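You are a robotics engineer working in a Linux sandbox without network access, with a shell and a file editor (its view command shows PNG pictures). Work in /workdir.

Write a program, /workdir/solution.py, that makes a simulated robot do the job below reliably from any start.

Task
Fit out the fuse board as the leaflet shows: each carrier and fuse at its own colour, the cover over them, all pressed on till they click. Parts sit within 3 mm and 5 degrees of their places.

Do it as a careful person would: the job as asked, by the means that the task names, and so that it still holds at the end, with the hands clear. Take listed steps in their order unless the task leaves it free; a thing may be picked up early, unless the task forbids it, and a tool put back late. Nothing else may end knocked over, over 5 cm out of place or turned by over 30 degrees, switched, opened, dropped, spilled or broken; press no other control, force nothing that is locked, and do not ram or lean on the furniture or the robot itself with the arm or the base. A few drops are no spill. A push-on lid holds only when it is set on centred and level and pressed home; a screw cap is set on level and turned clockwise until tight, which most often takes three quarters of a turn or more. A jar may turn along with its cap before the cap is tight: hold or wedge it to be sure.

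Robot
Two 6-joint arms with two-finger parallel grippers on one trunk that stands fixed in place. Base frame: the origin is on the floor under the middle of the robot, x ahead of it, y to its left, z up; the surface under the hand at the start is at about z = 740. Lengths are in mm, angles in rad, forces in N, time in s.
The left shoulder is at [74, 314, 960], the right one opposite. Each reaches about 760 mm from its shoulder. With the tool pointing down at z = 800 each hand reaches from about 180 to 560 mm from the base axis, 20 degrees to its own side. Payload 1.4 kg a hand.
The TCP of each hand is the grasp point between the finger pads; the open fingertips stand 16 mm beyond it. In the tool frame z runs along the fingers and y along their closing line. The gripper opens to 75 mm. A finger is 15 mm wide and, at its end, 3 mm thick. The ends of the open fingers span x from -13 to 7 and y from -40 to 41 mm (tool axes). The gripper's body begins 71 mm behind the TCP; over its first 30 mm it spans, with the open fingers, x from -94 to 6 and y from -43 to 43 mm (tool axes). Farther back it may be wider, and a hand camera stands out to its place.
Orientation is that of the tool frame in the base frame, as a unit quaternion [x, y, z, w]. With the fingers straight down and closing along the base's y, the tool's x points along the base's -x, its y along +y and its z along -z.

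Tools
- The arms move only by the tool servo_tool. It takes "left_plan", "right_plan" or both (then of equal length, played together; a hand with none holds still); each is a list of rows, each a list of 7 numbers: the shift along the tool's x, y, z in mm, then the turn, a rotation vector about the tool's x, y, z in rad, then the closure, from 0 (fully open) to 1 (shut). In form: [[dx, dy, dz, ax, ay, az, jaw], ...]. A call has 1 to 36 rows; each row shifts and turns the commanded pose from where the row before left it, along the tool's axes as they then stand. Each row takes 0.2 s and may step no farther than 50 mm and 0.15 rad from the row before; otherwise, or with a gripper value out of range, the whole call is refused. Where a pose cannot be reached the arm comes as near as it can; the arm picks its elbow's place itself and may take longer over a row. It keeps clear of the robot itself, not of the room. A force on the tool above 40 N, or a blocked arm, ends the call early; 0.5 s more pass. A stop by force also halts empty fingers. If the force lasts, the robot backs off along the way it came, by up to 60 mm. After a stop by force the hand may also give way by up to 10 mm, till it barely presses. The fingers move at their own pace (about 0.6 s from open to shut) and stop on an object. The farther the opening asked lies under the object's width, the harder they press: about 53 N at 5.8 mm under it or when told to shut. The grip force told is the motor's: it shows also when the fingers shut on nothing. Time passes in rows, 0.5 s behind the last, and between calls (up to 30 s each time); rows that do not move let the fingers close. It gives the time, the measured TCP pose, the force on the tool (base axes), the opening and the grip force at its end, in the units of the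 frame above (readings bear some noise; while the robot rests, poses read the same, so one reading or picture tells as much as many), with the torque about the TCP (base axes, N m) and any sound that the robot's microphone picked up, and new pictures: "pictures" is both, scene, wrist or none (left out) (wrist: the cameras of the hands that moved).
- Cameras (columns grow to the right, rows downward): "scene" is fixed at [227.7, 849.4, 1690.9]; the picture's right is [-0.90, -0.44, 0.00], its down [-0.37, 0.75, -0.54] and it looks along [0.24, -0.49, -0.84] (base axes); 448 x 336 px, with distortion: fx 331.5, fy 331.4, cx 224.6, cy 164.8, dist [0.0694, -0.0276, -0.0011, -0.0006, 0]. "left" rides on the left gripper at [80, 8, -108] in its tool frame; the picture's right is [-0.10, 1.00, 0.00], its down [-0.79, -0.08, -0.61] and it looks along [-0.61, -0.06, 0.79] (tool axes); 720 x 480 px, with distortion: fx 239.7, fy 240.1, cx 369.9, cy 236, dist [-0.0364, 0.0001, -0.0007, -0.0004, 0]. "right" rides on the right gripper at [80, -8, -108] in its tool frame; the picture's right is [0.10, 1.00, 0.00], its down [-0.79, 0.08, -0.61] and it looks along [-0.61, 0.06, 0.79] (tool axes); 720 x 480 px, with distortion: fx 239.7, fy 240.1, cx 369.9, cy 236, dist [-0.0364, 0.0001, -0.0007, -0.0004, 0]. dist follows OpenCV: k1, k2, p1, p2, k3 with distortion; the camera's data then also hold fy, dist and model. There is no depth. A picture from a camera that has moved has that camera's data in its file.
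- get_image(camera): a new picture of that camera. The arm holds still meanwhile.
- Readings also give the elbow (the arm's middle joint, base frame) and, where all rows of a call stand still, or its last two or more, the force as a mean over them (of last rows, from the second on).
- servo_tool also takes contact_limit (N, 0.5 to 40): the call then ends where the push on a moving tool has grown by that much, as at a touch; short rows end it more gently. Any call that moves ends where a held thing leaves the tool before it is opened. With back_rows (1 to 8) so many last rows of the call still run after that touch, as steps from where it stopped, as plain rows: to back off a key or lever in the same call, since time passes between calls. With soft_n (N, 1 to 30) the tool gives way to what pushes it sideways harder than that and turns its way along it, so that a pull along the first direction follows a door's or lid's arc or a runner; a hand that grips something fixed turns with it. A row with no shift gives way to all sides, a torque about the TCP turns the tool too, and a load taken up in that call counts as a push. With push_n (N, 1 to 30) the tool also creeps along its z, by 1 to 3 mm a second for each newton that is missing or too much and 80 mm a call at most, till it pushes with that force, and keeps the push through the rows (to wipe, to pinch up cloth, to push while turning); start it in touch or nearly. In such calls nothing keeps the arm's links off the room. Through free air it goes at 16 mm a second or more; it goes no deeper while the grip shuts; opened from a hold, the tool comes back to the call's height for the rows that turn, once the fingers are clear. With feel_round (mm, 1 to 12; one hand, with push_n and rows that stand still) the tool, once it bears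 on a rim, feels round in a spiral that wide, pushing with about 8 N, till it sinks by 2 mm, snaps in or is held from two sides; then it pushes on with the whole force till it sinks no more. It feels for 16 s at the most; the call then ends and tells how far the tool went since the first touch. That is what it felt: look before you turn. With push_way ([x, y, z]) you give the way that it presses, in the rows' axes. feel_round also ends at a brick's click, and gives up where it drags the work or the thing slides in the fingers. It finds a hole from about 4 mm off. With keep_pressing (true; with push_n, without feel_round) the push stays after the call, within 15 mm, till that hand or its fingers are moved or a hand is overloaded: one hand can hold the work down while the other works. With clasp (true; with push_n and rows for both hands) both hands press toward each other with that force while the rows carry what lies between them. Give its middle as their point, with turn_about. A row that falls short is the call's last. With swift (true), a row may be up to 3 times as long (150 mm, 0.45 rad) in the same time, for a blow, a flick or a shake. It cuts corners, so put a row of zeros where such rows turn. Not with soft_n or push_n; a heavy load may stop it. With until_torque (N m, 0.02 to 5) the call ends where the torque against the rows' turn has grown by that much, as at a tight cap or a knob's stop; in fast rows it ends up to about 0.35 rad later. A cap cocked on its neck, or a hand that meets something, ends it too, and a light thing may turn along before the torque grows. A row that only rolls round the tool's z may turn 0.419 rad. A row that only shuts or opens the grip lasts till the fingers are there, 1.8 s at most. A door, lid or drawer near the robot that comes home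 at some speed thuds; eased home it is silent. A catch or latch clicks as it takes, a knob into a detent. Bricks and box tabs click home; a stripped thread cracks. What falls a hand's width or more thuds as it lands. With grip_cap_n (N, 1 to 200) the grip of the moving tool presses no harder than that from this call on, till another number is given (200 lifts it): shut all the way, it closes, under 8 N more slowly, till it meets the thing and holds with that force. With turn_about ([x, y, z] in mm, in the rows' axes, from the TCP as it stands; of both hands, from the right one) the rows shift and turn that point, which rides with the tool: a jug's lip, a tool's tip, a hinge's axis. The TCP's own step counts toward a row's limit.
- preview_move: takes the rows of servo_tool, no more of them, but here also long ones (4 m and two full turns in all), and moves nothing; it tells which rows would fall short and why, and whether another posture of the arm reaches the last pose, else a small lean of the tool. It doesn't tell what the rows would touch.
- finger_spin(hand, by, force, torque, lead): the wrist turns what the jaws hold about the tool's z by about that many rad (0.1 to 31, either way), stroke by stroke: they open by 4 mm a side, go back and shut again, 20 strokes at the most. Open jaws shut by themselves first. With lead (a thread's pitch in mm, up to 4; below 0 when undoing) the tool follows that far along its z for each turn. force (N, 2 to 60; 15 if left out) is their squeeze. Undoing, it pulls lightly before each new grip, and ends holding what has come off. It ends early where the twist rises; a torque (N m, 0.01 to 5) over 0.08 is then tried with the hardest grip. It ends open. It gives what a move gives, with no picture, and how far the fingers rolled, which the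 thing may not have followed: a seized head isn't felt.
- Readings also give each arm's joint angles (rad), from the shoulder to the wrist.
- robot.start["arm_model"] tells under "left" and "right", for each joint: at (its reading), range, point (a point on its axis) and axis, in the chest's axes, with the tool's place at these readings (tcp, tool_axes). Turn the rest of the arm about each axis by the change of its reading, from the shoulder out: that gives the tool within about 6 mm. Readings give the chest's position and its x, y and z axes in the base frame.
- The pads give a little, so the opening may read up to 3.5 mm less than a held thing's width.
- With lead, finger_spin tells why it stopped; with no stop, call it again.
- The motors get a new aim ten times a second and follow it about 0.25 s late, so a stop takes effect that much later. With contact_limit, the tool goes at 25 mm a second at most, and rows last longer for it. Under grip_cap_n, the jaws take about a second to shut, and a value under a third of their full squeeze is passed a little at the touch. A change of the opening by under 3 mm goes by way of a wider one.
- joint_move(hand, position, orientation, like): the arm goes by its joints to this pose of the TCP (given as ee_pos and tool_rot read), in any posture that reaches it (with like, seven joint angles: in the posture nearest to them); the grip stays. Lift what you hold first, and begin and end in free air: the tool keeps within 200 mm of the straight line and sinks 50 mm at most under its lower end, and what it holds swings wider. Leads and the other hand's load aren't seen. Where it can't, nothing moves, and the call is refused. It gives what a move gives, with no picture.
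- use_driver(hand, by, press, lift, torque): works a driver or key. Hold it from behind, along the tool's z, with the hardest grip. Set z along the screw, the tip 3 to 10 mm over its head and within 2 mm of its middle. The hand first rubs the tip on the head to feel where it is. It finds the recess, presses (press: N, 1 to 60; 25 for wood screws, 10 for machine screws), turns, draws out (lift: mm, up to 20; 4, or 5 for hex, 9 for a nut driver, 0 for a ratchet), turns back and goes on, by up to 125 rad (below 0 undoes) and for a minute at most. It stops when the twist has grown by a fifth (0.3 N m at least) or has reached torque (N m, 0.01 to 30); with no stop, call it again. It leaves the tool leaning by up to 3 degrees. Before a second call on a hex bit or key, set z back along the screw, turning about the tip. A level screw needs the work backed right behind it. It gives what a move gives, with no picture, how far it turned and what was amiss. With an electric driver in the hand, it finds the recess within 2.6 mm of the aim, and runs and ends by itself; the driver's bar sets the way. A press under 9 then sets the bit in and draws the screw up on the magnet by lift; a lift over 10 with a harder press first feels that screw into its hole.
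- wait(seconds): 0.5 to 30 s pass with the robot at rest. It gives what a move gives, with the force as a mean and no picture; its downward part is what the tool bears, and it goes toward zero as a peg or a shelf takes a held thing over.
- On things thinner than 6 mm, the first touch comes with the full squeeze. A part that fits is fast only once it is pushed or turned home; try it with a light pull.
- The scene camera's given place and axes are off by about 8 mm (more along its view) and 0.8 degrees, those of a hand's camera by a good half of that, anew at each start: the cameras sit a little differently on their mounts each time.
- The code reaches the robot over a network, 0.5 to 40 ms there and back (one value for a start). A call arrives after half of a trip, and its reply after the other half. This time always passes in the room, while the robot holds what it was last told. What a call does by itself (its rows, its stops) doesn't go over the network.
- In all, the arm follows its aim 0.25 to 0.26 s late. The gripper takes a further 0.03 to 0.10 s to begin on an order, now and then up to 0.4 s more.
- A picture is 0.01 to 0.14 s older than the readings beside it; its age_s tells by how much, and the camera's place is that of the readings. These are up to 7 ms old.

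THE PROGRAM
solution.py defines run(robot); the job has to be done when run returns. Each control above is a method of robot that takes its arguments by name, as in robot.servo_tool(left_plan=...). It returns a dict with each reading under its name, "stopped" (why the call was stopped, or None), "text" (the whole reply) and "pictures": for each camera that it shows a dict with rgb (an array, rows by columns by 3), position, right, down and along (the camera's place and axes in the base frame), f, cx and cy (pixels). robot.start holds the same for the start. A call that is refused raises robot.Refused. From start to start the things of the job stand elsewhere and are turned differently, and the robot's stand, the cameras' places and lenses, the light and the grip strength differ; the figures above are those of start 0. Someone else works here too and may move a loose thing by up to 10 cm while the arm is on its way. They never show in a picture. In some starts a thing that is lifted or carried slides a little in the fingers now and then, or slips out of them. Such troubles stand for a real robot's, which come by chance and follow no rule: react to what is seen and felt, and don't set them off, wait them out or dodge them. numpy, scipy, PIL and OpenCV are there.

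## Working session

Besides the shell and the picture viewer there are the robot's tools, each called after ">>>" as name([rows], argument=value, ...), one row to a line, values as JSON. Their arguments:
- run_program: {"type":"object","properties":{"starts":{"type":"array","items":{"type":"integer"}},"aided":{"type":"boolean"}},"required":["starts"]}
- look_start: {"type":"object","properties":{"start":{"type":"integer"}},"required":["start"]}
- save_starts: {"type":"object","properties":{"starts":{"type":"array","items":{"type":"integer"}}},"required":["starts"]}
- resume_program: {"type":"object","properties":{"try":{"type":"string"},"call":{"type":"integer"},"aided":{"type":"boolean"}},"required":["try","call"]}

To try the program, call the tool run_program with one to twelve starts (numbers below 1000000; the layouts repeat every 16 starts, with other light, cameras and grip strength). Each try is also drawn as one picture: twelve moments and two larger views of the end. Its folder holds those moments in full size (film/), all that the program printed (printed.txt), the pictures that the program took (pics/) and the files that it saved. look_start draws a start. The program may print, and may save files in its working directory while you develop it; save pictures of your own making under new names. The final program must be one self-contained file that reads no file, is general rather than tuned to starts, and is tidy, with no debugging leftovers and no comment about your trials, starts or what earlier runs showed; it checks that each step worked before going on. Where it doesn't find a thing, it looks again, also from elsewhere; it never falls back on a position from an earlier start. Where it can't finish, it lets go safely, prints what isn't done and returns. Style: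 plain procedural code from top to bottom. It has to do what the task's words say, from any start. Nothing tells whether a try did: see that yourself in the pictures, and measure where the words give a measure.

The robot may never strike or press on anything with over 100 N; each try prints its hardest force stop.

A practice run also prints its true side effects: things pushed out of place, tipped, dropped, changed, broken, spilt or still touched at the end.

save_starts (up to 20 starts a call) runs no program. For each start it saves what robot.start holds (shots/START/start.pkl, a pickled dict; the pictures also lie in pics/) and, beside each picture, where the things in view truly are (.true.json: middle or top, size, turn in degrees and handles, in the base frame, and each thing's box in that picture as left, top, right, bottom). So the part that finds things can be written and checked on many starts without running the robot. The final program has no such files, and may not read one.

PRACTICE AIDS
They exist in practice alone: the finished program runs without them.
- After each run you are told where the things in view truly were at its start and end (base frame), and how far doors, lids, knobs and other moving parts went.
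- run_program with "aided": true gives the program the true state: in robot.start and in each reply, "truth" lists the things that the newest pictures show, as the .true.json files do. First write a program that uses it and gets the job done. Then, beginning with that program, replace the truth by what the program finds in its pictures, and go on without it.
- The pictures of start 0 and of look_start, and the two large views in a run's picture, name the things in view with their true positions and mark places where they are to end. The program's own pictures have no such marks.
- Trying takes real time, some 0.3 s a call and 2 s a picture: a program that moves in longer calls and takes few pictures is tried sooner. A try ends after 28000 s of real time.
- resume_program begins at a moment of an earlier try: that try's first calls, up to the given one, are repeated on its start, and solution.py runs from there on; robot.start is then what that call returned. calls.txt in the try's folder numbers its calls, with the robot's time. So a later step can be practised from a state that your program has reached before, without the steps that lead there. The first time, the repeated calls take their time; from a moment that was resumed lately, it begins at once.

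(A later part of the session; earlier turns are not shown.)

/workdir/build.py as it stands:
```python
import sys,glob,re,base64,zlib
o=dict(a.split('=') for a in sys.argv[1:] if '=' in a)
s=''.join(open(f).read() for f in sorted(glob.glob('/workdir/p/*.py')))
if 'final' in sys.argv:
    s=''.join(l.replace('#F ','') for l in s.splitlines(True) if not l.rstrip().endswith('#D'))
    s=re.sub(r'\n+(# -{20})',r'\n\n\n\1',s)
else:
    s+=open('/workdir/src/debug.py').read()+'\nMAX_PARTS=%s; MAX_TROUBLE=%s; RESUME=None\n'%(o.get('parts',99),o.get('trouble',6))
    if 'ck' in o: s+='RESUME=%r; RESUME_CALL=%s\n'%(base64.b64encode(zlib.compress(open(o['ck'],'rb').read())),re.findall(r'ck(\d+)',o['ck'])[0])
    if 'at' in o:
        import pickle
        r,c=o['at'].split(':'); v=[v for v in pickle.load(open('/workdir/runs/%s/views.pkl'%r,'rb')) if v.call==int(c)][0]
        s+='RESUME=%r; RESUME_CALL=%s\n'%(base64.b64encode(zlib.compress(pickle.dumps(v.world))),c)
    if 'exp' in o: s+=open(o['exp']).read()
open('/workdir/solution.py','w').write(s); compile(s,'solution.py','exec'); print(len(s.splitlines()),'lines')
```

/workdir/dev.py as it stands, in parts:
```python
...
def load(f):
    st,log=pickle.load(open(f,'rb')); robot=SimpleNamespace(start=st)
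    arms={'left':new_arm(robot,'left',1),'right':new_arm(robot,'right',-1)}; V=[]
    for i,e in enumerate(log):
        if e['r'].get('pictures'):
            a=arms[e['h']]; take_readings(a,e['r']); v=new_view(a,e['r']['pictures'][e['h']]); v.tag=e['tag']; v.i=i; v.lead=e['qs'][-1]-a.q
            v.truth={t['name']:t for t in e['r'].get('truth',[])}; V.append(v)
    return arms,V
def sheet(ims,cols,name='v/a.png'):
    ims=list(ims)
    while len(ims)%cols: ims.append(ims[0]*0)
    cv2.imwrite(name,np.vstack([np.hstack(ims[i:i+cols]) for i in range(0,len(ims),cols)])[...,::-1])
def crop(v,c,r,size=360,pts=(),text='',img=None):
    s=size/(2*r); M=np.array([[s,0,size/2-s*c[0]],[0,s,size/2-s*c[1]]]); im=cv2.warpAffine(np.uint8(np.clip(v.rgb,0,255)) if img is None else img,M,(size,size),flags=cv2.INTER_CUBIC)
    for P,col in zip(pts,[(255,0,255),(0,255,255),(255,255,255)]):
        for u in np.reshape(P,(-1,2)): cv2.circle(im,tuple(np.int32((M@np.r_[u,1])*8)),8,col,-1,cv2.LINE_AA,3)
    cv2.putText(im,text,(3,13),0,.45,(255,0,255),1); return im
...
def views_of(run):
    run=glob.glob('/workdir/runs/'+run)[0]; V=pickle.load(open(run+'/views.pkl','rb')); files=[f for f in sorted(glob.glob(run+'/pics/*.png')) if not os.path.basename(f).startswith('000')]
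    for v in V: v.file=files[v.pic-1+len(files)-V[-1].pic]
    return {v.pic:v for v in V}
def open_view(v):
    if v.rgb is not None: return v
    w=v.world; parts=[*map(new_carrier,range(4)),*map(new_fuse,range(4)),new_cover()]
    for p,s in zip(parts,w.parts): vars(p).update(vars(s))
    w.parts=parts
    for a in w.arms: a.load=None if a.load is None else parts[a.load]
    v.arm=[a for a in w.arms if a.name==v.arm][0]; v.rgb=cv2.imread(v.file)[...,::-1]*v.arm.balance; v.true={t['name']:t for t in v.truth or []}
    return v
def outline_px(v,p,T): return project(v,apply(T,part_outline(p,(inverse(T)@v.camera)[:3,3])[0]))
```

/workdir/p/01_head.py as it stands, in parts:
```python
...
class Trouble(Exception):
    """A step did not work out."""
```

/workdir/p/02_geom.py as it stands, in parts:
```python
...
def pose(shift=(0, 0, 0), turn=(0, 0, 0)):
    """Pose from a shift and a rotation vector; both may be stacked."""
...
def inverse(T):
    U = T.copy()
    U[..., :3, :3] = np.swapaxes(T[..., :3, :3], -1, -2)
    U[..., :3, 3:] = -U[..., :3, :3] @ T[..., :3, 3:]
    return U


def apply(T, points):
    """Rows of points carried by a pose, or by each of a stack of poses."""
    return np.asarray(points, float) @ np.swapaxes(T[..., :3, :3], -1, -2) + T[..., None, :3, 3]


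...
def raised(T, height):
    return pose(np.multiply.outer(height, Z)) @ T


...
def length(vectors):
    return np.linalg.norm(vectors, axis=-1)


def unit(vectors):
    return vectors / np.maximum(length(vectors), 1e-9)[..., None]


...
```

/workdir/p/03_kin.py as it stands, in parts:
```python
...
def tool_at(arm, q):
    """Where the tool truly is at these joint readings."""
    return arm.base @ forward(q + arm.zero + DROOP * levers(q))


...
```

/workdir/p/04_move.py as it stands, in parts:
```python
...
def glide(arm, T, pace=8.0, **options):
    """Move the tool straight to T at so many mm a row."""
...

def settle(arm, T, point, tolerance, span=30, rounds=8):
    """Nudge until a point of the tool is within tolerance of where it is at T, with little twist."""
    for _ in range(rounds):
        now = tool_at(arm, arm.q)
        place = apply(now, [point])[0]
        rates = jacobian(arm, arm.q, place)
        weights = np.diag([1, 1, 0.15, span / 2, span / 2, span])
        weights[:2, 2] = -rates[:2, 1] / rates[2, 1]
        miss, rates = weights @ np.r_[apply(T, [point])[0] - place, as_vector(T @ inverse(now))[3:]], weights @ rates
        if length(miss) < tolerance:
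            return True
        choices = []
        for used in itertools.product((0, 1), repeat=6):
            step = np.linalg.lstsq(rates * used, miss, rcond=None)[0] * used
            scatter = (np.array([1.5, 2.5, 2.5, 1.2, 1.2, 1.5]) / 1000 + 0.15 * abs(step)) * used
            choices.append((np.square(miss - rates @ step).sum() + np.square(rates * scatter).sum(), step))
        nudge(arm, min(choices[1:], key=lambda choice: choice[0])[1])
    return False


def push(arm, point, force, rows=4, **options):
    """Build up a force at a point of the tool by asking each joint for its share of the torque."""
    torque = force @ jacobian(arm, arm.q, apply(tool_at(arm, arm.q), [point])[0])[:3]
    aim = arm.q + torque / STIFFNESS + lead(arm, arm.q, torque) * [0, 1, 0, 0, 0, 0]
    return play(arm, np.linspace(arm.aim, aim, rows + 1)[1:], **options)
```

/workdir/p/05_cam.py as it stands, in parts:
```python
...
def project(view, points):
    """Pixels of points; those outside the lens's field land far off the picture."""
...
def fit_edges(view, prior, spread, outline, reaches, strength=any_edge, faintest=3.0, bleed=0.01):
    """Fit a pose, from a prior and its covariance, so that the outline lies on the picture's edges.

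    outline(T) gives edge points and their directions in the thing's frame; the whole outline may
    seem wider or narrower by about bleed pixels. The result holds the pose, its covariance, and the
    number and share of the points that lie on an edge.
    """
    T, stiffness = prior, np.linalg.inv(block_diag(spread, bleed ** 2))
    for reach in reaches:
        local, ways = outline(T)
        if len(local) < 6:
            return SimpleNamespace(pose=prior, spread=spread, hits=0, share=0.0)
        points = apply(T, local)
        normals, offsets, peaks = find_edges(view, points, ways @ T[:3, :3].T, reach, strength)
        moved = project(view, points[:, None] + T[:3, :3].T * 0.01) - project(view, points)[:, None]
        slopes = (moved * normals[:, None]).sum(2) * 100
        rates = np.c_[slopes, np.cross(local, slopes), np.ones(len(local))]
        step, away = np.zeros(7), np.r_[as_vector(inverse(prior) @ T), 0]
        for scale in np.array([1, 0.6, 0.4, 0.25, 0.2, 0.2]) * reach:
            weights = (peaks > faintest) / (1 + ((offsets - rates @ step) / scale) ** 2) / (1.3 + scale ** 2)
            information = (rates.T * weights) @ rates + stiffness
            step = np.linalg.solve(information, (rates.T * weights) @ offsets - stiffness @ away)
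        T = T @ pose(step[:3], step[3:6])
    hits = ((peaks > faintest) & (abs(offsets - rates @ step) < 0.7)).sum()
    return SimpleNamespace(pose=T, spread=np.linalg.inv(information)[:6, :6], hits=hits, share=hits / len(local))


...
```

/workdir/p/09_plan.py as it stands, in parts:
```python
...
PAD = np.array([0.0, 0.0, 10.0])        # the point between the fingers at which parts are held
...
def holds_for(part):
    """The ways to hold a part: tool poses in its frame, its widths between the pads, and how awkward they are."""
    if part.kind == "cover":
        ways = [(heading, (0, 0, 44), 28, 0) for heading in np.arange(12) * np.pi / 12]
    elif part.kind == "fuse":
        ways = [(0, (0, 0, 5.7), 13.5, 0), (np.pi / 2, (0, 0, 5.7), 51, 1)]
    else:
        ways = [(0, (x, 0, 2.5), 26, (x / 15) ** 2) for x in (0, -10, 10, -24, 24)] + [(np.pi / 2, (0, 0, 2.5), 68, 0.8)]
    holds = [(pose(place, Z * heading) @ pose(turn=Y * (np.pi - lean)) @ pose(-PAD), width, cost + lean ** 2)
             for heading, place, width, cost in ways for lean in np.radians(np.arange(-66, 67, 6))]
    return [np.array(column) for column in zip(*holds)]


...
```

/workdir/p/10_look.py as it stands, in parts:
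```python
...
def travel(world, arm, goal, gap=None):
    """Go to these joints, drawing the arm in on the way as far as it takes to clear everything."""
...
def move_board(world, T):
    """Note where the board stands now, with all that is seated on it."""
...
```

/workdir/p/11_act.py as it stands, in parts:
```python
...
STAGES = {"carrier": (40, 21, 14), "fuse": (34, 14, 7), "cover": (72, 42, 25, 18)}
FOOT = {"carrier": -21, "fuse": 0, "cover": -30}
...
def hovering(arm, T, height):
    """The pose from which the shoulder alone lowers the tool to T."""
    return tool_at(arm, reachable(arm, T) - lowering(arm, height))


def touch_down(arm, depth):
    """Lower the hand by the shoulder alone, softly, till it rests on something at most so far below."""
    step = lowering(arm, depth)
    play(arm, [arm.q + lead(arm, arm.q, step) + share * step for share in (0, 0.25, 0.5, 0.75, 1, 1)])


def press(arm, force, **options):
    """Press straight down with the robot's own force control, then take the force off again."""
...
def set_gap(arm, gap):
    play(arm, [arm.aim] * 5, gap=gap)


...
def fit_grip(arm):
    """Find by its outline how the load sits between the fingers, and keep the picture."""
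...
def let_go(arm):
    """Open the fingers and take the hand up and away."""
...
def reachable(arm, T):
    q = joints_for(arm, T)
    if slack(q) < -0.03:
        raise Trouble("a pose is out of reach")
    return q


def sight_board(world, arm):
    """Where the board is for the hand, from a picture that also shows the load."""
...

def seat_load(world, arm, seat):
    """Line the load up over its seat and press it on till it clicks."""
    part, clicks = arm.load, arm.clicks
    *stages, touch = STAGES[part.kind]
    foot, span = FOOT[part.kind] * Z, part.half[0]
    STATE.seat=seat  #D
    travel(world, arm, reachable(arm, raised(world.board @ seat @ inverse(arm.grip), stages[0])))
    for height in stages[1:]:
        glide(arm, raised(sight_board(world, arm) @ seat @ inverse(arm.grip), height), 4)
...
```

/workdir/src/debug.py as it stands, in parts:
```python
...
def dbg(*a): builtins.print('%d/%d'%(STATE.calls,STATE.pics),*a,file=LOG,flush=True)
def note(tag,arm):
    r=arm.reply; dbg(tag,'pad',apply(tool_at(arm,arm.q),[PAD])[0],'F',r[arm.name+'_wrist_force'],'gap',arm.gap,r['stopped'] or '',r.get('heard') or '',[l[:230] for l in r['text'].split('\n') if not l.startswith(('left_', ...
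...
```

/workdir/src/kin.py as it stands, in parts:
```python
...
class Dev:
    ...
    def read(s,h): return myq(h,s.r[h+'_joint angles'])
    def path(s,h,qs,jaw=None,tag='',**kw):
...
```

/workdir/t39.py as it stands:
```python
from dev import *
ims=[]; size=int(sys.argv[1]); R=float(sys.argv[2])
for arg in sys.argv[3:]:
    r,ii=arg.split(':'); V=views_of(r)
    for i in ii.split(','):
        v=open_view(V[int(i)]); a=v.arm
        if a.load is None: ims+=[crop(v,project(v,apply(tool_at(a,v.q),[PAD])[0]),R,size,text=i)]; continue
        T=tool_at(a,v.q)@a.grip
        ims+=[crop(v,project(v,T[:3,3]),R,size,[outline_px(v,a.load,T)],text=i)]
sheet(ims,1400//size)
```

>>> resume_program(try="runs/025_start8", call=36, aided=true)

```text
start 8: the program ran to its end; ended at 670 s after 412 calls; force stops 0; side effects: none; picture: runs/029_start8/film.png
truly, at the start (base frame, mm): slate fuse board middle [477.0, 240.0, 758.0], turned -116.0 degrees; green fuse carrier middle [377.0, 486.0, 769.0], turned -97.0 degrees; green fuse middle [365.0, -5.0, 757.0], turned -90.0 degrees; yellow fuse carrier middle [516.0, 558.0, 761.0], turned -76.0 degrees; yellow fuse middle [262.0, -114.0, 747.0], turned 53.0 degrees; red fuse carrier middle [370.0, 426.0, 769.0], turned -97.0 degrees; red fuse middle [270.0, 145.0, 747.0], turned -102.0 degrees; blue fuse carrier middle [385.0, 545.0, 769.0], turned -97.0 degrees; blue fuse middle [275.0, 61.0, 747.0], turned 45.0 degrees; clear fuse cover middle [510.0, -34.0, 783.0], turned -72.0 degrees; fuse holder middle [365.0, -30.0, 747.0], turned -90.0 degrees; carrier holder middle [381.0, 515.0, 751.0], turned -97.0 degrees
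truly, at the end (base frame, mm): slate fuse board middle [478.0, 240.0, 758.0], turned -116.0 degrees; green fuse carrier middle [522.0, 308.0, 784.0], turned -116.0 degrees; green fuse middle [365.0, -5.0, 757.0], turned -90.0 degrees; yellow fuse carrier middle [317.0, 315.0, 753.0], turned 152.0 degrees; yellow fuse middle [262.0, -114.0, 747.0], turned 53.0 degrees; red fuse carrier middle [370.0, 426.0, 769.0], turned -97.0 degrees; red fuse middle [270.0, 145.0, 747.0], turned -102.0 degrees; blue fuse carrier middle [385.0, 545.0, 769.0], turned -97.0 degrees; blue fuse middle [275.0, 61.0, 747.0], turned 45.0 degrees; clear fuse cover middle [510.0, -34.0, 783.0], turned -72.0 degrees; carrier holder middle [381.0, 515.0, 751.0], turned -97.0 degrees; fuse holder middle [365.0, -30.0, 747.0], turned -90.0 degrees
yellow carrier: it did not click home; looking again
yellow carrier: it is no longer where it was; looking again
```

```bash
cd /workdir; grep -v "nudge\|off seat\|shut\|checkpoint\|track\|>>" runs/029*/dev.txt | cut -c1-150 | tr -s ' ' | head -70
```

```text
40/2 == green carrier [375.8 488.5 29. ] tilt 0 score [0.73] left lean 12 width 26 x 0 cost 0.6 seat roll 0
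51/6 at grasp [-0.9 1.3 -0.8 -0.1 0. 0.2] pad [377. 489.7 32.5] F [-1.5, -0.1, 2.0] gap 44.2 
53/7 grip share 0.81 change [-0. -0.3 -0. -0. -0. 0.1]
70/13 landed [-0.2 0.2 -0.7] corrected [-0.7 0.6 0. ]
71/13 8 pad [520.8 312.6 53.7] F [-0.3, 0.5, 9.2] gap 25.1 
73/14 16 pad [519.8 313.3 46.5] F [-5.3, -0.4, 16.2] gap 25.1 snap 
82/18 == yellow carrier [513.7 562.3 21. ] tilt 0 score [0.86] left lean 18 width 26 x 0 cost 0.7 seat roll 0
87/20 at grasp [ 2.7 0. 2.4 0.2 0.4 -0.3] pad [512.4 559.9 20.4] F [0.3, -0.4, 0.7] gap 44.2 
89/21 grip share 0.39 change [ 0.1 -0.1 0.1 -0. -0. 0. ]
103/27 landed [-0.6 0.3 -2.3] corrected [-3.1 1.8 0. ]
104/27 8 pad [494.4 265.4 48.8] F [-2.6, 0.2, 8.9] gap 25.1 
106/28 16 pad [493.4 265.5 43.1] F [-1.8, 0.0, 16.7] gap 25.1 
108/29 press pad [491.9 266. 40.9] F [0.0, -1.0, 25.2] gap 25.1 
109/29 resync pad [495.2 265.2 44.9] F [-1.7, -0.4, 3.8] gap 25.1 
156/38 landed [-3.6 2. -8.6] corrected [-13.1 7.7 0. ]
157/38 8 pad [494. 265.8 44.4] F [-7.0, 0.0, 10.6] gap 25.1 
159/39 16 pad [493.3 266.3 43. ] F [-4.3, 0.0, 17.9] gap 25.1 
163/42 press pad [492.6 266.2 41.8] F [-2.3, -0.8, 24.6] gap 25.1 
164/42 resync pad [494.7 265.3 44.9] F [-5.0, 0.2, 1.8] gap 25.1 
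212/52 landed [-6.2 3.6 -6.3] corrected [-13.4 7.9 0. ]
213/52 8 pad [494. 265.2 44.1] F [-2.7, -0.2, 11.5] gap 25.1 
215/53 16 pad [492.9 265.5 42.9] F [-6.7, 0.0, 19.3] gap 25.1 
217/54 press pad [493.2 265.7 42.2] F [-4.9, -0.2, 25.9] gap 25.1 
218/54 resync pad [494.7 265.2 44.9] F [0.9, 0.1, 3.4] gap 25.1 
265/63 landed [-9.9 5.8 -3.5] corrected [-13.7 8.1 0. ]
266/63 8 pad [494.2 264.5 44.5] F [-6.1, 0.0, 10.6] gap 25.1 
268/64 16 pad [493.3 265. 43.1] F [-4.2, 0.4, 18.9] gap 25.1 
270/65 press pad [493.4 265.3 42.3] F [-2.9, 0.7, 26.0] gap 25.1 
271/65 resync pad [495.1 264.9 45.2] F [1.3, -0.3, 4.6] gap 25.1 
320/76 landed [-10.1 6.3 -0.8] corrected [-10.9 6.8 0. ]
368/86 landed [-13.8 8.5 0.5] corrected [-13.3 8.2 0. ]
413/93 landed [-9. 5.7 0.2] corrected [-8.8 5.6 0. ]
414/93 !! yellow carrier it did not click home [None, None]
443/102 == yellow carrier [316.6 316.4 13. ] tilt 90 score [0.75] left lean -36 width 68 x 0 cost 5.1 [-0.2 0. 0. ] seat roll 0
448/104 !! yellow carrier it is no longer where it was [None, None]
448/104 end real 991 cpu 29
```

```bash
cd /workdir; awk -F/ '$1>=70 && $1<=111' runs/029*/dev.txt | grep -v "nudge\|pad" | cut -c1-150 | tr -s ' '; tail -4 runs/029*/dev.txt; python3 t39.py 350 75 029_start8:20,21,22,30,101,102,103,104
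```

```text
70/13 off seat [-0.1 0.2 13.3 -0.2 0.4 0.2] true [ 1.1 -0.2 11.3] yaw 0 tilt 1 board 211 0.96 [-0.1 1.2 -0.7]
70/13 landed [-0.2 0.2 -0.7] corrected [-0.7 0.6 0. ]
72/14 off seat [-0.6 0.2 7.8 -0.3 0.8 -0.2] true [0.7 0.7 6.3] yaw 0 tilt 1 board 208 0.96 [-0.8 0.6 -1.3]
73/14 >> servo_tool snap
74/15 off seat [-0.8 0.2 2. -0.4 1.1 -0.3] true [0.7 0.7 0.3] yaw 0 tilt 1 board 206 0.96 [-1.7 1. -2.1]
75/16 off seat [-0.8 0.2 2. -0.4 1.1 -0.3] true [0.7 0.7 0.3] yaw 0 tilt 1 board 208 0.97 [-1.7 1. -2.1]
78/16 #### checkpoint yellow carrier real 89 cpu 3
82/18 == yellow carrier [513.7 562.3 21. ] tilt 0 score [0.86] left lean 18 width 26 x 0 cost 0.7 seat roll 0
84/19 track 0.81 [ 0.5 -2.3 -0. -0. -0. -0.6]
86/20 track 0.72 [-0.5 0.2 -0. -0. -0. 0.2]
89/21 grip share 0.39 change [ 0.1 -0.1 0.1 -0. -0. 0. ]
93/23 off seat [-1.5 0.8 38.9 -0.1 0.4 0.1] true [ 0.2 1.1 37.3] yaw 0 tilt 1 board 188 0.93 [ 0.2 -1. -0.2]
95/24 off seat [-0.4 1. 19.7 -0.1 0.4 0.1] true [ 1.1 1.5 18.3] yaw 0 tilt 1 board 181 0.91 [-0.1 -0.9 -0.1]
99/25 off seat [ 2.6 -0.1 20.1 -0.5 -0.3 -0.1] true [ 4.2 -0.3 19.3] yaw 0 tilt 1 board 186 0.93 [0.1 0.1 0.1]
101/26 off seat [ 2.2 1. 20.1 -0.2 -0.2 0. ] true [ 3.3 1.5 19.3] yaw 0 tilt 0 board 181 0.91 [0.2 0.2 0.1]
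103/27 off seat [-0.4 0.2 11.7 -0.5 0.8 0. ] true [ 0.6 0.2 10.3] yaw 0 tilt 1 board 177 0.91 [-0.2 0.6 -0.8]
103/27 landed [-0.6 0.3 -2.3] corrected [-3.1 1.8 0. ]
105/28 off seat [-0.8 0.2 7.2 -0.6 1.1 0.1] true [0.6 0.2 6.3] yaw 0 tilt 2 board 166 0.86 [-1. 0.7 -1.4]
107/29 off seat [-0.7 0.2 2.7 -0.6 1.4 0.2] true [0.6 0.2 1.3] yaw 0 tilt 2 board 163 0.90 [-2.3 1. -2.5]
111/31 off seat [-0.7 0.2 2.7 -0.5 1.3 0.2] true [0.6 0.2 1.3] yaw 0 tilt 2 board 163 0.89 [ 0. 0.4 -0.2]
447/103       nudge [0.  0.  0.  9.9 3.6 0. ] [ 0.5  0.6  0.4 12.2  6.6  0.1] [ 0.   0.   0.  25.2 22.   0. ]
448/104    track 0.40 [-1.3 -0.   1.3  0.  -0.1 -0. ]
448/104 !! yellow carrier it is no longer where it was [None, None]
448/104 end real 991 cpu 29Traceback (most recent call last):
  File "/workdir/t39.py", line 6, in <module>
    v=open_view(V[int(i)]); a=v.arm
                ~^^^^^^^^
KeyError: 30
```

View /workdir/v/a.png

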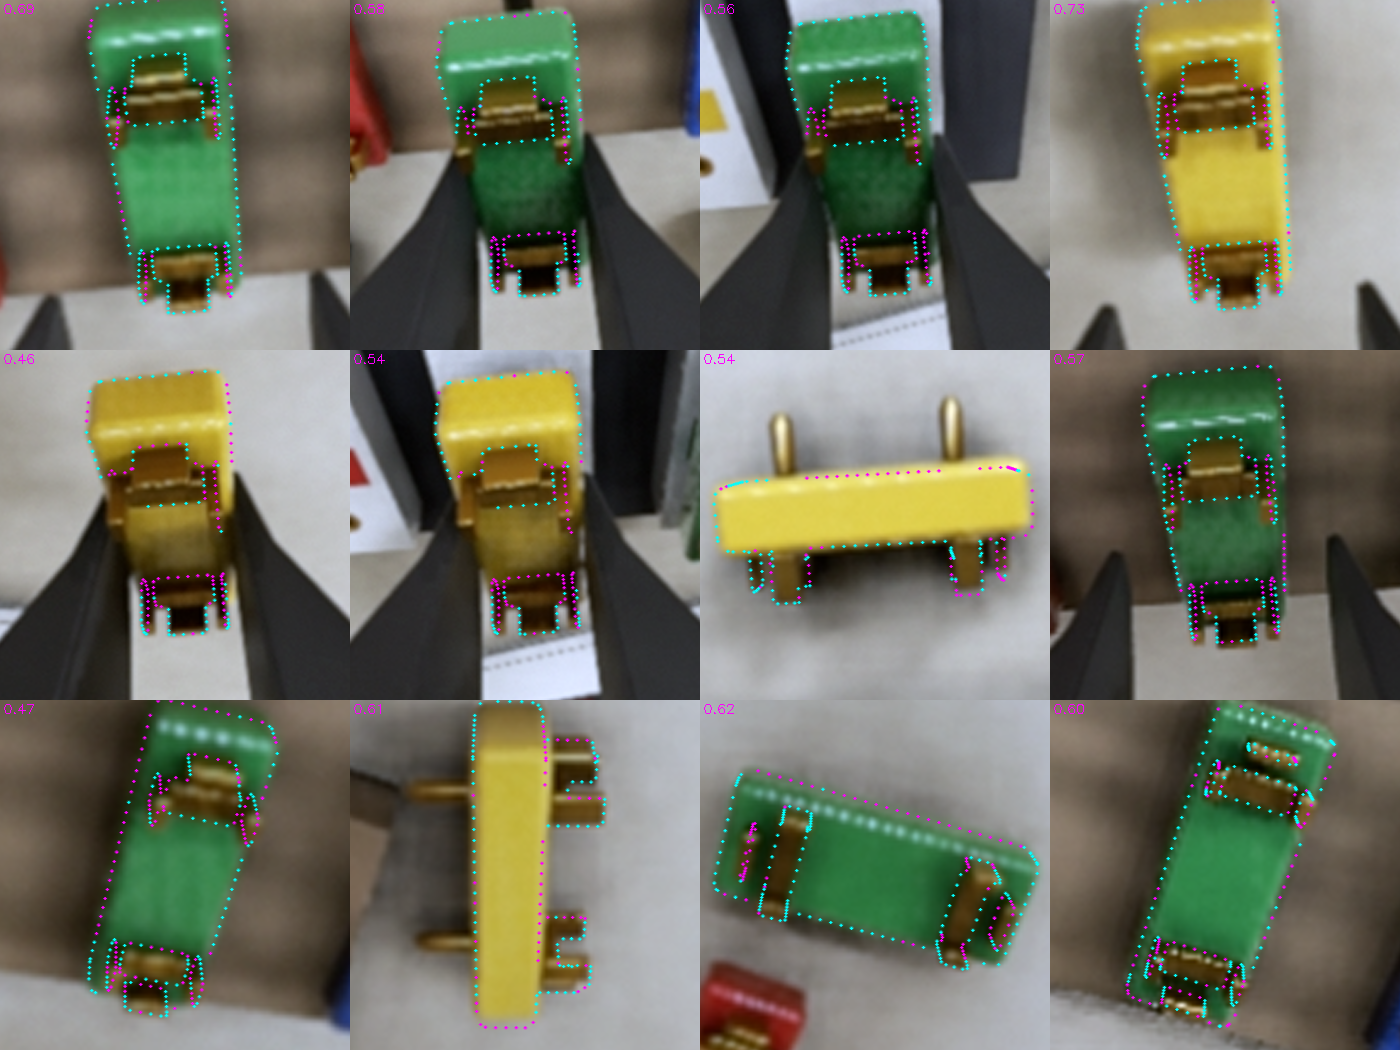

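```bash
cd /workdir; cat > t39.py <<'E'
from dev import *
if os.path.exists('v/a.png'): os.remove('v/a.png')
ims=[]; size=int(sys.argv[1]); R=float(sys.argv[2])
for arg in sys.argv[3:]:
    r,ii=arg.split(':'); V=views_of(r); K=sorted(V)
    for i in ii.split(','):
        i=min(K,key=lambda k:abs(k-int(i)-.1)); v=open_view(V[i]); a=v.arm; n=open_view(V[K[min(K.index(i)+1,len(K)-1)]])
        pad=apply(tool_at(a,v.q),[PAD*(11 if v.where=='look_at' else 1)])[0]
        if a.load is None:
            k=min(range(9),key=lambda k:1e9 if v.world.parts[k].pose is None else length(v.world.parts[k].pose[:3,3]-pad)); p=v.world.parts[k]; T=p.pose if n.world.parts[k].pose is None else n.world.parts[k].pose
        else: p=a.load; T=tool_at(a,v.q)@(n.arm.grip if n.arm.load else a.grip)
        ims+=[crop(v,project(v,T[:3,3]),R,size,[outline_px(v,p,T)],text='%s %d %s'%(r[-2:],i,v.where))]
sheet(ims,1400//size)
E
python3 t39.py 280 75 029_start8:20,21,102,103,104
```

```text
(no output)
```

View /workdir/v/a.png

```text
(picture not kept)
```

```bash
cd /workdir; cat p/11_act.py | sed -n 1,60p; grep -n "def pick_up" -A32 p/11_act.py | head -50
```

```text
# ---------------------------------------------------------------- handling the parts

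# Heights above its seat at which a part is lined up on its way down, and at which it first touches.
STAGES = {"carrier": (40, 21, 14), "fuse": (34, 14, 7), "cover": (72, 42, 25, 18)}
FOOT = {"carrier": -21, "fuse": 0, "cover": -30}


def lowering(arm, depth):
    """The turn of the shoulder alone that lowers the fingers so far."""
    return np.eye(6)[1] * depth / -jacobian(arm, arm.q, apply(tool_at(arm, arm.q), [PAD])[0])[2, 1]


def hovering(arm, T, height):
    """The pose from which the shoulder alone lowers the tool to T."""
    return tool_at(arm, reachable(arm, T) - lowering(arm, height))


def touch_down(arm, depth):
    """Lower the hand by the shoulder alone, softly, till it rests on something at most so far below."""
    step = lowering(arm, depth)
    play(arm, [arm.q + lead(arm, arm.q, step) + share * step for share in (0, 0.25, 0.5, 0.75, 1, 1)])


def press(arm, force, **options):
    """Press straight down with the robot's own force control, then take the force off again."""
    rows = [[0, 0, 0, 0, 0, 0, arm.jaw]] * 30
    way = (tool_at(arm, arm.q)[:3, :3].T @ -Z).tolist()
    take_readings(arm, arm.robot.servo_tool(**{arm.name + "_plan": rows}, push_n=force, push_way=way, **options))
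    note('press',arm)  #D
    arm.command, arm.aim = read_pose(arm), arm.q
    take_readings(arm, arm.robot.joint_move(hand=arm.name, position=list(arm.reply[arm.name + "_ee_pos"]),
                                            orientation=list(arm.reply[arm.name + "_tool_rot"]),
                                            like=list(arm.reply[arm.name + "_joint angles"])))
    note('resync',arm)  #D


def set_gap(arm, gap):
    play(arm, [arm.aim] * 5, gap=gap)


def rise(arm, height):
    """Lift the hand straight up, or along the shoulder's arc where that is out of reach."""
    goal = raised(tool_at(arm, arm.q), height)
    if slack(joints_for(arm, goal)) > -0.02:
        return glide(arm, goal, 5)
    return follow(arm, eased_path(arm, np.array([arm.q, arm.q - np.eye(6)[1] * height / 500])))


def texture(view):
    shade = np.log(view.rgb + 30)
    return cv2.GaussianBlur(shade, (0, 0), 0.8) - cv2.GaussianBlur(shade, (0, 0), 3)


def fit_grip(arm):
    """Find by its outline how the load sits between the fingers, and keep the picture."""
    view, part = look(arm), arm.load
    across = np.r_[unit(np.cross(arm.mount[:3, 3] - arm.grip[:3, 3], Y)), 0, 0, 0]
    axes = np.kron(np.eye(2), arm.grip[:3, :3])
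    spread = axes.T @ (doubt((0.05, 0.5, 0.05), (0.003, 0.001, 0.006)) + 2 * np.outer(across, across)) @ axes
91:def pick_up(world, part, step):
92-    """Grasp a part, looking at it again on the way down, and lift it."""
93-    arm, grasp = step.arm, step.variant @ step.hold
94-    travel(world, arm, np.clip(joints_for(arm, raised(part.pose @ grasp, LIFT)), LOWEST, HIGHEST), opening_for(step.width))
95-    above = 22 if part.kind == "cover" else 15
96-    for reach in (8, 4, 3, 3):
97-        if track(look(arm), part, reach) < 0.45:
98-            raise Trouble("it is no longer where it was")
99-        goal = raised(part.pose @ grasp, above)
100-        if reach == 8:
101-            glide(arm, goal)
102-        elif settle(arm, goal, PAD, 1.5, rounds=1):
103-            break
104-        settle(arm, goal, PAD, 1.0)
105-    glide(arm, part.pose @ grasp, 4)
106-    if part.kind == "fuse":
107-        touch_down(arm, 12)
108-    else:
109-        settle(arm, part.pose @ grasp, PAD, 1.2, rounds=3)
110-    miss = as_vector(inverse(part.pose @ grasp) @ tool_at(arm, arm.q))
111-    note('at grasp %s'%(miss*DEG),arm)  #D
112-    set_gap(arm, 0)
113-    note('shut',arm)  #D
114-    if not step.width - 4 < arm.gap < step.width + 2.5:
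115-        raise Trouble("the fingers did not close on it squarely")
116-    arm.load, arm.width, arm.grip = part, step.width, inverse(step.hold @ pose(miss[:3] * [1, 0, 1], miss[3:] * Y))
117-    fit_grip(arm)
118-    rise(arm, LIFT)
119-    check_grip(arm, look(arm))
120-
121-
122-def let_go(arm):
123-    """Open the fingers and take the hand up and away."""
```

```bash
cd /workdir; python3 - <<'E'
s=open('p/11_act.py').read()
a=s.index('def seat_load')
s=s[:a]+'''def line_up(world, arm, landing):
    """Bring the load to just over a pose on the board, checking by eye till it is there."""
    for _ in range(5):
        over = hovering(arm, sight_board(world, arm) @ landing @ inverse(arm.grip), 5)
        if settle(arm, over, foot(arm), 0.85, arm.load.half[0], rounds=1):
            break
        settle(arm, over, foot(arm), 0.6, arm.load.half[0], rounds=5)


def foot(arm):
    """The middle of the load's underside, in the tool's frame."""
    return apply(arm.grip, [FOOT[arm.load.kind] * Z])[0]


def offset_from(world, arm, place):
    """How far the load's foot is seen to be from where it is at a pose on the board."""
    wanted = sight_board(world, arm) @ place @ inverse(arm.grip)
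    return (apply(tool_at(arm, arm.q), [foot(arm)]) - apply(wanted, [foot(arm)]))[0]


def press_home(world, arm, seat):
    """Press the load till it clicks. If it is nearly home but does not, take hold of it higher up."""
    clicks = arm.clicks
    for force in (24, 30):
        push(arm, foot(arm), -15 * Z)
        note('push',arm)  #D
        if arm.clicks == clicks:
            press(arm, force)
        if arm.clicks > clicks or offset_from(world, arm, seat)[2] > 4.5 or force == 30:
            return
        held = tool_at(arm, arm.q) @ arm.grip
        set_gap(arm, arm.width + 6)
        settle(arm, raised(tool_at(arm, arm.q), 2), PAD, 1.0, height=1, rounds=3)
        set_gap(arm, 0)
        arm.grip[::2, 3] = (inverse(tool_at(arm, arm.q)) @ held)[::2, 3]
        fit_grip(arm)


def seat_load(world, arm, seat):
    """Line the load up over its seat, feel that it goes in, and press it on till it clicks."""
    part, clicks = arm.load, arm.clicks
    *stages, touch = STAGES[part.kind]
    STATE.seat=seat  #D
    travel(world, arm, reachable(arm, raised(world.board @ seat @ inverse(arm.grip), stages[0])))
    for height in stages[1:]:
        glide(arm, raised(sight_board(world, arm) @ seat @ inverse(arm.grip), height), 4)
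    for shift in (0, 0, 1.2, -1.2, 0, 2.4, -2.4):
        landing = raised(seat @ pose(X * shift), touch)
        line_up(world, arm, landing)
        touch_down(arm, 13)
        if part.kind != "fuse":
            push(arm, foot(arm), -7 * Z)
        miss = offset_from(world, arm, landing)
        # Where the load rests on top, its height is known, and with it its distance from the camera.
        sight = unit(arm.mount[:3, 3] - arm.grip[:3, 3])
        error = sight * np.clip(-miss[2] / (tool_at(arm, arm.q)[2, :3] @ sight), -5, 5)
        entered = miss[2] < -3.5
        dbg('landed',miss,'corrected',miss+tool_at(arm, arm.q)[:3, :3] @ error)  #D
        if not entered:
            arm.grip[:3, 3] += error
        if arm.clicks == clicks and (entered or length(miss + tool_at(arm, arm.q)[:3, :3] @ error) < 1):
            press_home(world, arm, seat)
        if arm.clicks > clicks:
            offset_from(world,arm,seat); dbg('seated')  #D
            part.seated = True
            let_go(arm)
            return move_board(world, world.board)
        glide(arm, raised(sight_board(world, arm) @ seat @ inverse(arm.grip), stages[-1]), 4)
    raise Trouble("it did not click home")

'''
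s=s.replace("settle(arm, part.pose @ grasp, PAD, 1.2, rounds=3)","settle(arm, part.pose @ grasp, PAD, 1.3, height=0.9, rounds=4)")
s=s.replace("def press(arm, force, **options):","def press(arm, force):").replace("push_way=way, **options","push_way=way")
open('p/11_act.py','w').write(s)
s=open('p/04_move.py').read()
s=s.replace("span=30, rounds=8","span=30, height=0.15, rounds=6").replace("np.diag([1, 1, 0.15,","np.diag([1, 1, height,")
open('p/04_move.py','w').write(s)
s=open('p/09_plan.py').read()
s=s.replace("(x, 0, 2.5)","(x, 0, 3.3)")
open('p/09_plan.py','w').write(s)
s=open('p/05_cam.py').read()
s=s.replace("(abs(offsets - rates @ step) < 0.7)).sum()","(abs(offsets - rates @ step) < np.maximum(0.7, 0.65 * length(slopes)))).sum()")
open('p/05_cam.py','w').write(s)
E
cat > show.sh <<'E'
#!/bin/bash
# brief log: keeps the 'off seat' line only before 'landed' or 'seated'
for d in "$@"; do echo "--- $d"; grep -v "nudge\|shut\|checkpoint\|track\|snap$\|resync" runs/$d/dev.txt | awk '/off seat/{p=$0;next} /seated$/{print p;next} {print}' | sed 's/pad \[[^]]*\]//; s/board [0-9]* \(0\...\).*/b\1/' | tr -s ' ' | cut -c1-${W:-140}; done
E
chmod +x show.sh; python3 build.py ck=runs/029_start8/ck78.pkl trouble=1
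```

```text
1496 lines
```

>>> resume_program(try="runs/029_start8", call=78, aided=true)

```text
start 8: the program ran to its end; ended at 844 s after 401 calls; force stops 0; side effects: fb fuse2 is still touched; picture: runs/030_start8/film.png
truly, at the start (base frame, mm): slate fuse board middle [477.0, 240.0, 758.0], turned -116.0 degrees; green fuse carrier middle [377.0, 486.0, 769.0], turned -97.0 degrees; green fuse middle [365.0, -5.0, 757.0], turned -90.0 degrees; yellow fuse carrier middle [516.0, 558.0, 761.0], turned -76.0 degrees; yellow fuse middle [262.0, -114.0, 747.0], turned 53.0 degrees; red fuse carrier middle [370.0, 426.0, 769.0], turned -97.0 degrees; red fuse middle [270.0, 145.0, 747.0], turned -102.0 degrees; blue fuse carrier middle [385.0, 545.0, 769.0], turned -97.0 degrees; blue fuse middle [275.0, 61.0, 747.0], turned 45.0 degrees; clear fuse cover middle [510.0, -34.0, 783.0], turned -72.0 degrees; fuse holder middle [365.0, -30.0, 747.0], turned -90.0 degrees; carrier holder middle [381.0, 515.0, 751.0], turned -97.0 degrees
truly, at the end (base frame, mm): slate fuse board middle [478.0, 240.0, 758.0], turned -116.0 degrees; green fuse carrier middle [522.0, 309.0, 784.0], turned -116.0 degrees; green fuse middle [521.0, 309.0, 804.0], turned -116.0 degrees; yellow fuse carrier middle [498.0, 260.0, 784.0], turned -116.0 degrees; yellow fuse middle [498.0, 260.0, 804.0], turned 64.0 degrees; red fuse carrier middle [474.0, 212.0, 784.0], turned -116.0 degrees; red fuse middle [475.0, 211.0, 835.0], turned -116.0 degrees; blue fuse carrier middle [450.0, 163.0, 784.0], turned -116.0 degrees; blue fuse middle [275.0, 61.0, 747.0], turned 45.0 degrees; clear fuse cover middle [510.0, -34.0, 783.0], turned -72.0 degrees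; fuse holder middle [365.0, -30.0, 747.0], turned -90.0 degrees; leaflet middle [765.0, 321.0, 873.0], turned -94.0 degrees; carrier holder middle [381.0, 515.0, 751.0], turned -97.0 degrees
red fuse: a pose is out of reach; looking again
red fuse: it has shifted between the fingers; looking again
```

```bash
cd /workdir; bash show.sh $(ls runs | tail -1) | head -80
```

```text
--- 030_start8
82/2 == yellow carrier [513.8 562.1 21. ] tilt 0 score [0.86] left lean 18 width 26 x 0 cost 0.7 seat roll 0
88/4 at grasp [ 0.1 0.4 -0.1 0. 0.2 -0.1] F [0.2, 0.1, 1.4] gap 44.0 
90/5 grip share 0.62 change [-0.4 -0.2 -0.5 -0. -0. 0. ]
101/10 landed [-0.8 0.4 -6.6] corrected [-4. 2.4 -3.3]
102/10 push F [1.0, -0.8, 15.2] gap 25.0 
103/10 press F [-0.2, -0.1, 25.4] gap 25.0 snap 
105/11 off seat [-0.4 0. 1.3 -0.1 0.9 0.1] true [0.6 0.2 0.3] yaw 0 tilt 1 b0.90
112/13 == red carrier [367.8 429.2 29. ] tilt 0 score [0.81] left lean 12 width 26 x 0 cost 0.5 seat roll 0
117/15 at grasp [ 0.5 0.4 -0.2 0.1 0.2 -0. ] F [0.0, -0.7, 1.5] gap 44.2 
119/16 grip share 0.81 change [-0.1 -0.2 -0.1 -0. -0. 0. ]
132/22 landed [-1.1 0.4 -6.5] corrected [-4. 2.3 -2.9]
133/22 push F [-2.2, 0.4, 15.1] gap 25.3 snap 
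134/23 off seat [-0.9 -0. 1.8 -0.3 1.5 -0.6] true [0.1 0.5 0.3] yaw 0 tilt 1 b0.94
141/25 == blue carrier [382.2 548. 29. ] tilt 0 score [0.73] left lean 12 width 26 x 0 cost 0.5 seat roll 0
151/29 at grasp [-0.7 0.7 0. 0. 0.1 -0.1] F [2.3, 1.4, 1.7] gap 43.8 
153/30 grip share 1.00 change [-0.8 -0.4 -0.8 -0. -0. 0.1]
166/36 landed [-0.7 0.1 -4.5] corrected [-3.6 2. -0.9]
167/36 push F [-5.0, 1.5, 15.1] gap 25.1 
168/36 press F [0.3, -0.8, 24.6] gap 25.1 snap 
171/38 off seat [-0.3 -0.1 1. -0.3 0.9 -0.5] true [-0. -0. 0.3] yaw 0 tilt 1 b0.98
179/41 == green fuse [364.6 0.1 21. ] tilt 0 score [0.85] left lean 12 width 14 x 0 cost 0.6 seat roll 8
191/45 at grasp [ 2.6 0.8 6. -0.4 0.7 0. ] F [-6.3, 6.3, 5.7] gap 31.5 
193/46 grip share 0.81 change [-1.4 0.1 -1.5 0. 0. -0. ]
195/47 SLIDE [0. 0.] 0.61 0.61
197/48 SLIDE [0.2 0. ] 0.48 0.50
203/51 SLIDE [0. 0.] 0.65 0.65
203/51 landed [ 1.1 -0.1 1.4] corrected [ 2.4 -0.6 0. ]
204/52 SLIDE [0. 0.] 0.66 0.66
206/53 SLIDE [0. 0.] 0.67 0.67
211/55 SLIDE [0. 0.] 0.59 0.59
211/55 landed [ 0.4 -0.2 1. ] corrected [ 1.3 -0.6 0. ]
212/56 SLIDE [0. 0.] 0.60 0.60
220/60 SLIDE [0. 0.] 0.63 0.63
220/60 landed [-0.3 0.3 0.6] corrected [0.2 0.1 0. ]
221/60 push F [-6.1, -0.3, 17.3] gap 12.4 
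222/60 press F [-0.7, 0.0, 25.9] gap 12.4 
225/62 SLIDE [ 0. -5.4] 0.34 0.59
229/63 grip share 0.62 change [ 0.8 -0.1 0.6 -0. 0. 0. ]
230/63 push F [2.5, -0.4, 17.4] gap 12.7 
231/63 press F [-0.1, -0.3, 32.5] gap 12.7 
242/69 landed [-0.3 0. -0.8] corrected [-0.9 0.3 0. ]
243/69 push F [-1.8, 0.6, 15.7] gap 12.7 snap 
244/70 SLIDE [-0.5 0. ] 0.75 0.78
244/70 off seat [-2.1 -0.2 1.3 -0.8 0.8 -0.6] true [-1.1 -0.1 0. ] yaw 0 tilt 1 b0.97
253/73 == yellow fuse [ 259. -113.1 7. ] tilt 0 score [0.79] left lean 12 width 14 x 0 cost 0.6 seat roll 8
262/76 at grasp [ 4.4 -0.3 0.3 -0.5 1.1 0.5] F [-3.9, 8.9, 2.2] gap 31.5 
264/77 grip share 0.63 change [-0.7 -0. -0.7 0. -0. -0. ]
266/78 SLIDE [0. 0.] 0.63 0.63
269/80 SLIDE [0. 0.] 0.64 0.64
271/81 SLIDE [0.2 0. ] 0.55 0.56
279/83 SLIDE [0. 0.] 0.62 0.62
311/90 landed [ 1.5 -0.9 2.4] corrected [ 3.3 -1.7 0. ]
321/93 SLIDE [0. 0.] 0.69 0.69
329/96 landed [-0.8 0.3 -0.6] corrected [-1.3 0.5 -0. ]
345/104 landed [-0.7 0.2 -0.1] corrected [-0.8 0.2 0. ]
346/104 push F [-3.2, 0.4, 13.5] gap 12.5 
347/104 press F [-1.1, -0.7, 26.2] gap 12.6 snap 
350/106 SLIDE [ 0. -3.6] 0.65 0.76
350/106 off seat [ 0.2 0. -0.3 0.8 -0.9 -0.5] true [-0.3 -0.3 0. ] yaw 0 tilt 8 b0.95
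357/108 == red fuse [269.7 147.9 7. ] tilt 0 score [0.85] left lean 6 width 14 x 0 cost 0.6 seat roll 8
365/110 at grasp [ 4.4 0.8 6.6 -0.6 1.5 0.1] F [-4.0, 3.2, 10.5] gap 32.0 
367/111 grip share 1.00 change [-0.6 0.1 -0.5 0. 0. -0. ]
371/113 SLIDE [0. 0.] 0.47 0.47
373/114 SLIDE [ 2.2 -12.5] 0.25 0.48
380/115 SLIDE [-0.2 0. ] 0.77 0.81
409/119 landed [ 0.2 0.5 -0.1] corrected [0.1 0.5 0. ]
410/119 push F [-7.6, 2.9, 17.9] gap 12.6 
411/119 press F [-0.5, -0.2, 25.2] gap 12.6 
413/120 SLIDE [6. 0.] 0.16 0.52
419/121 grip share 0.03 change [-0.4 0. -0.2 0. 0. 0. ]
420/121 push F [-5.0, 1.1, 17.3] gap 12.8 
421/121 press F [-2.0, -0.3, 31.2] gap 12.8 
426/124 SLIDE [-6.5 -3.6] 0.36 0.58
436/127 SLIDE [-0.2 -1.8] 0.71 0.73
436/127 landed [ 0.9 -0.4 2. ] corrected [ 1.8 -0.7 0. ]
437/128 !! red fuse a pose is out of reach [None, None]
466/138 == red fuse [333.5 260.6 7. ] tilt 0 score [0.81] left lean 12 width 14 x 0 cost 0.6 seat roll 0
473/140 at grasp [ 2.6 2. 5.1 -1.4 0.7 0.4] F [-5.9, 1.4, 9.9] gap 31.4 
475/141 grip share 0.79 change [-0.5 0.1 -0.5 0. 0. -0. ]
```

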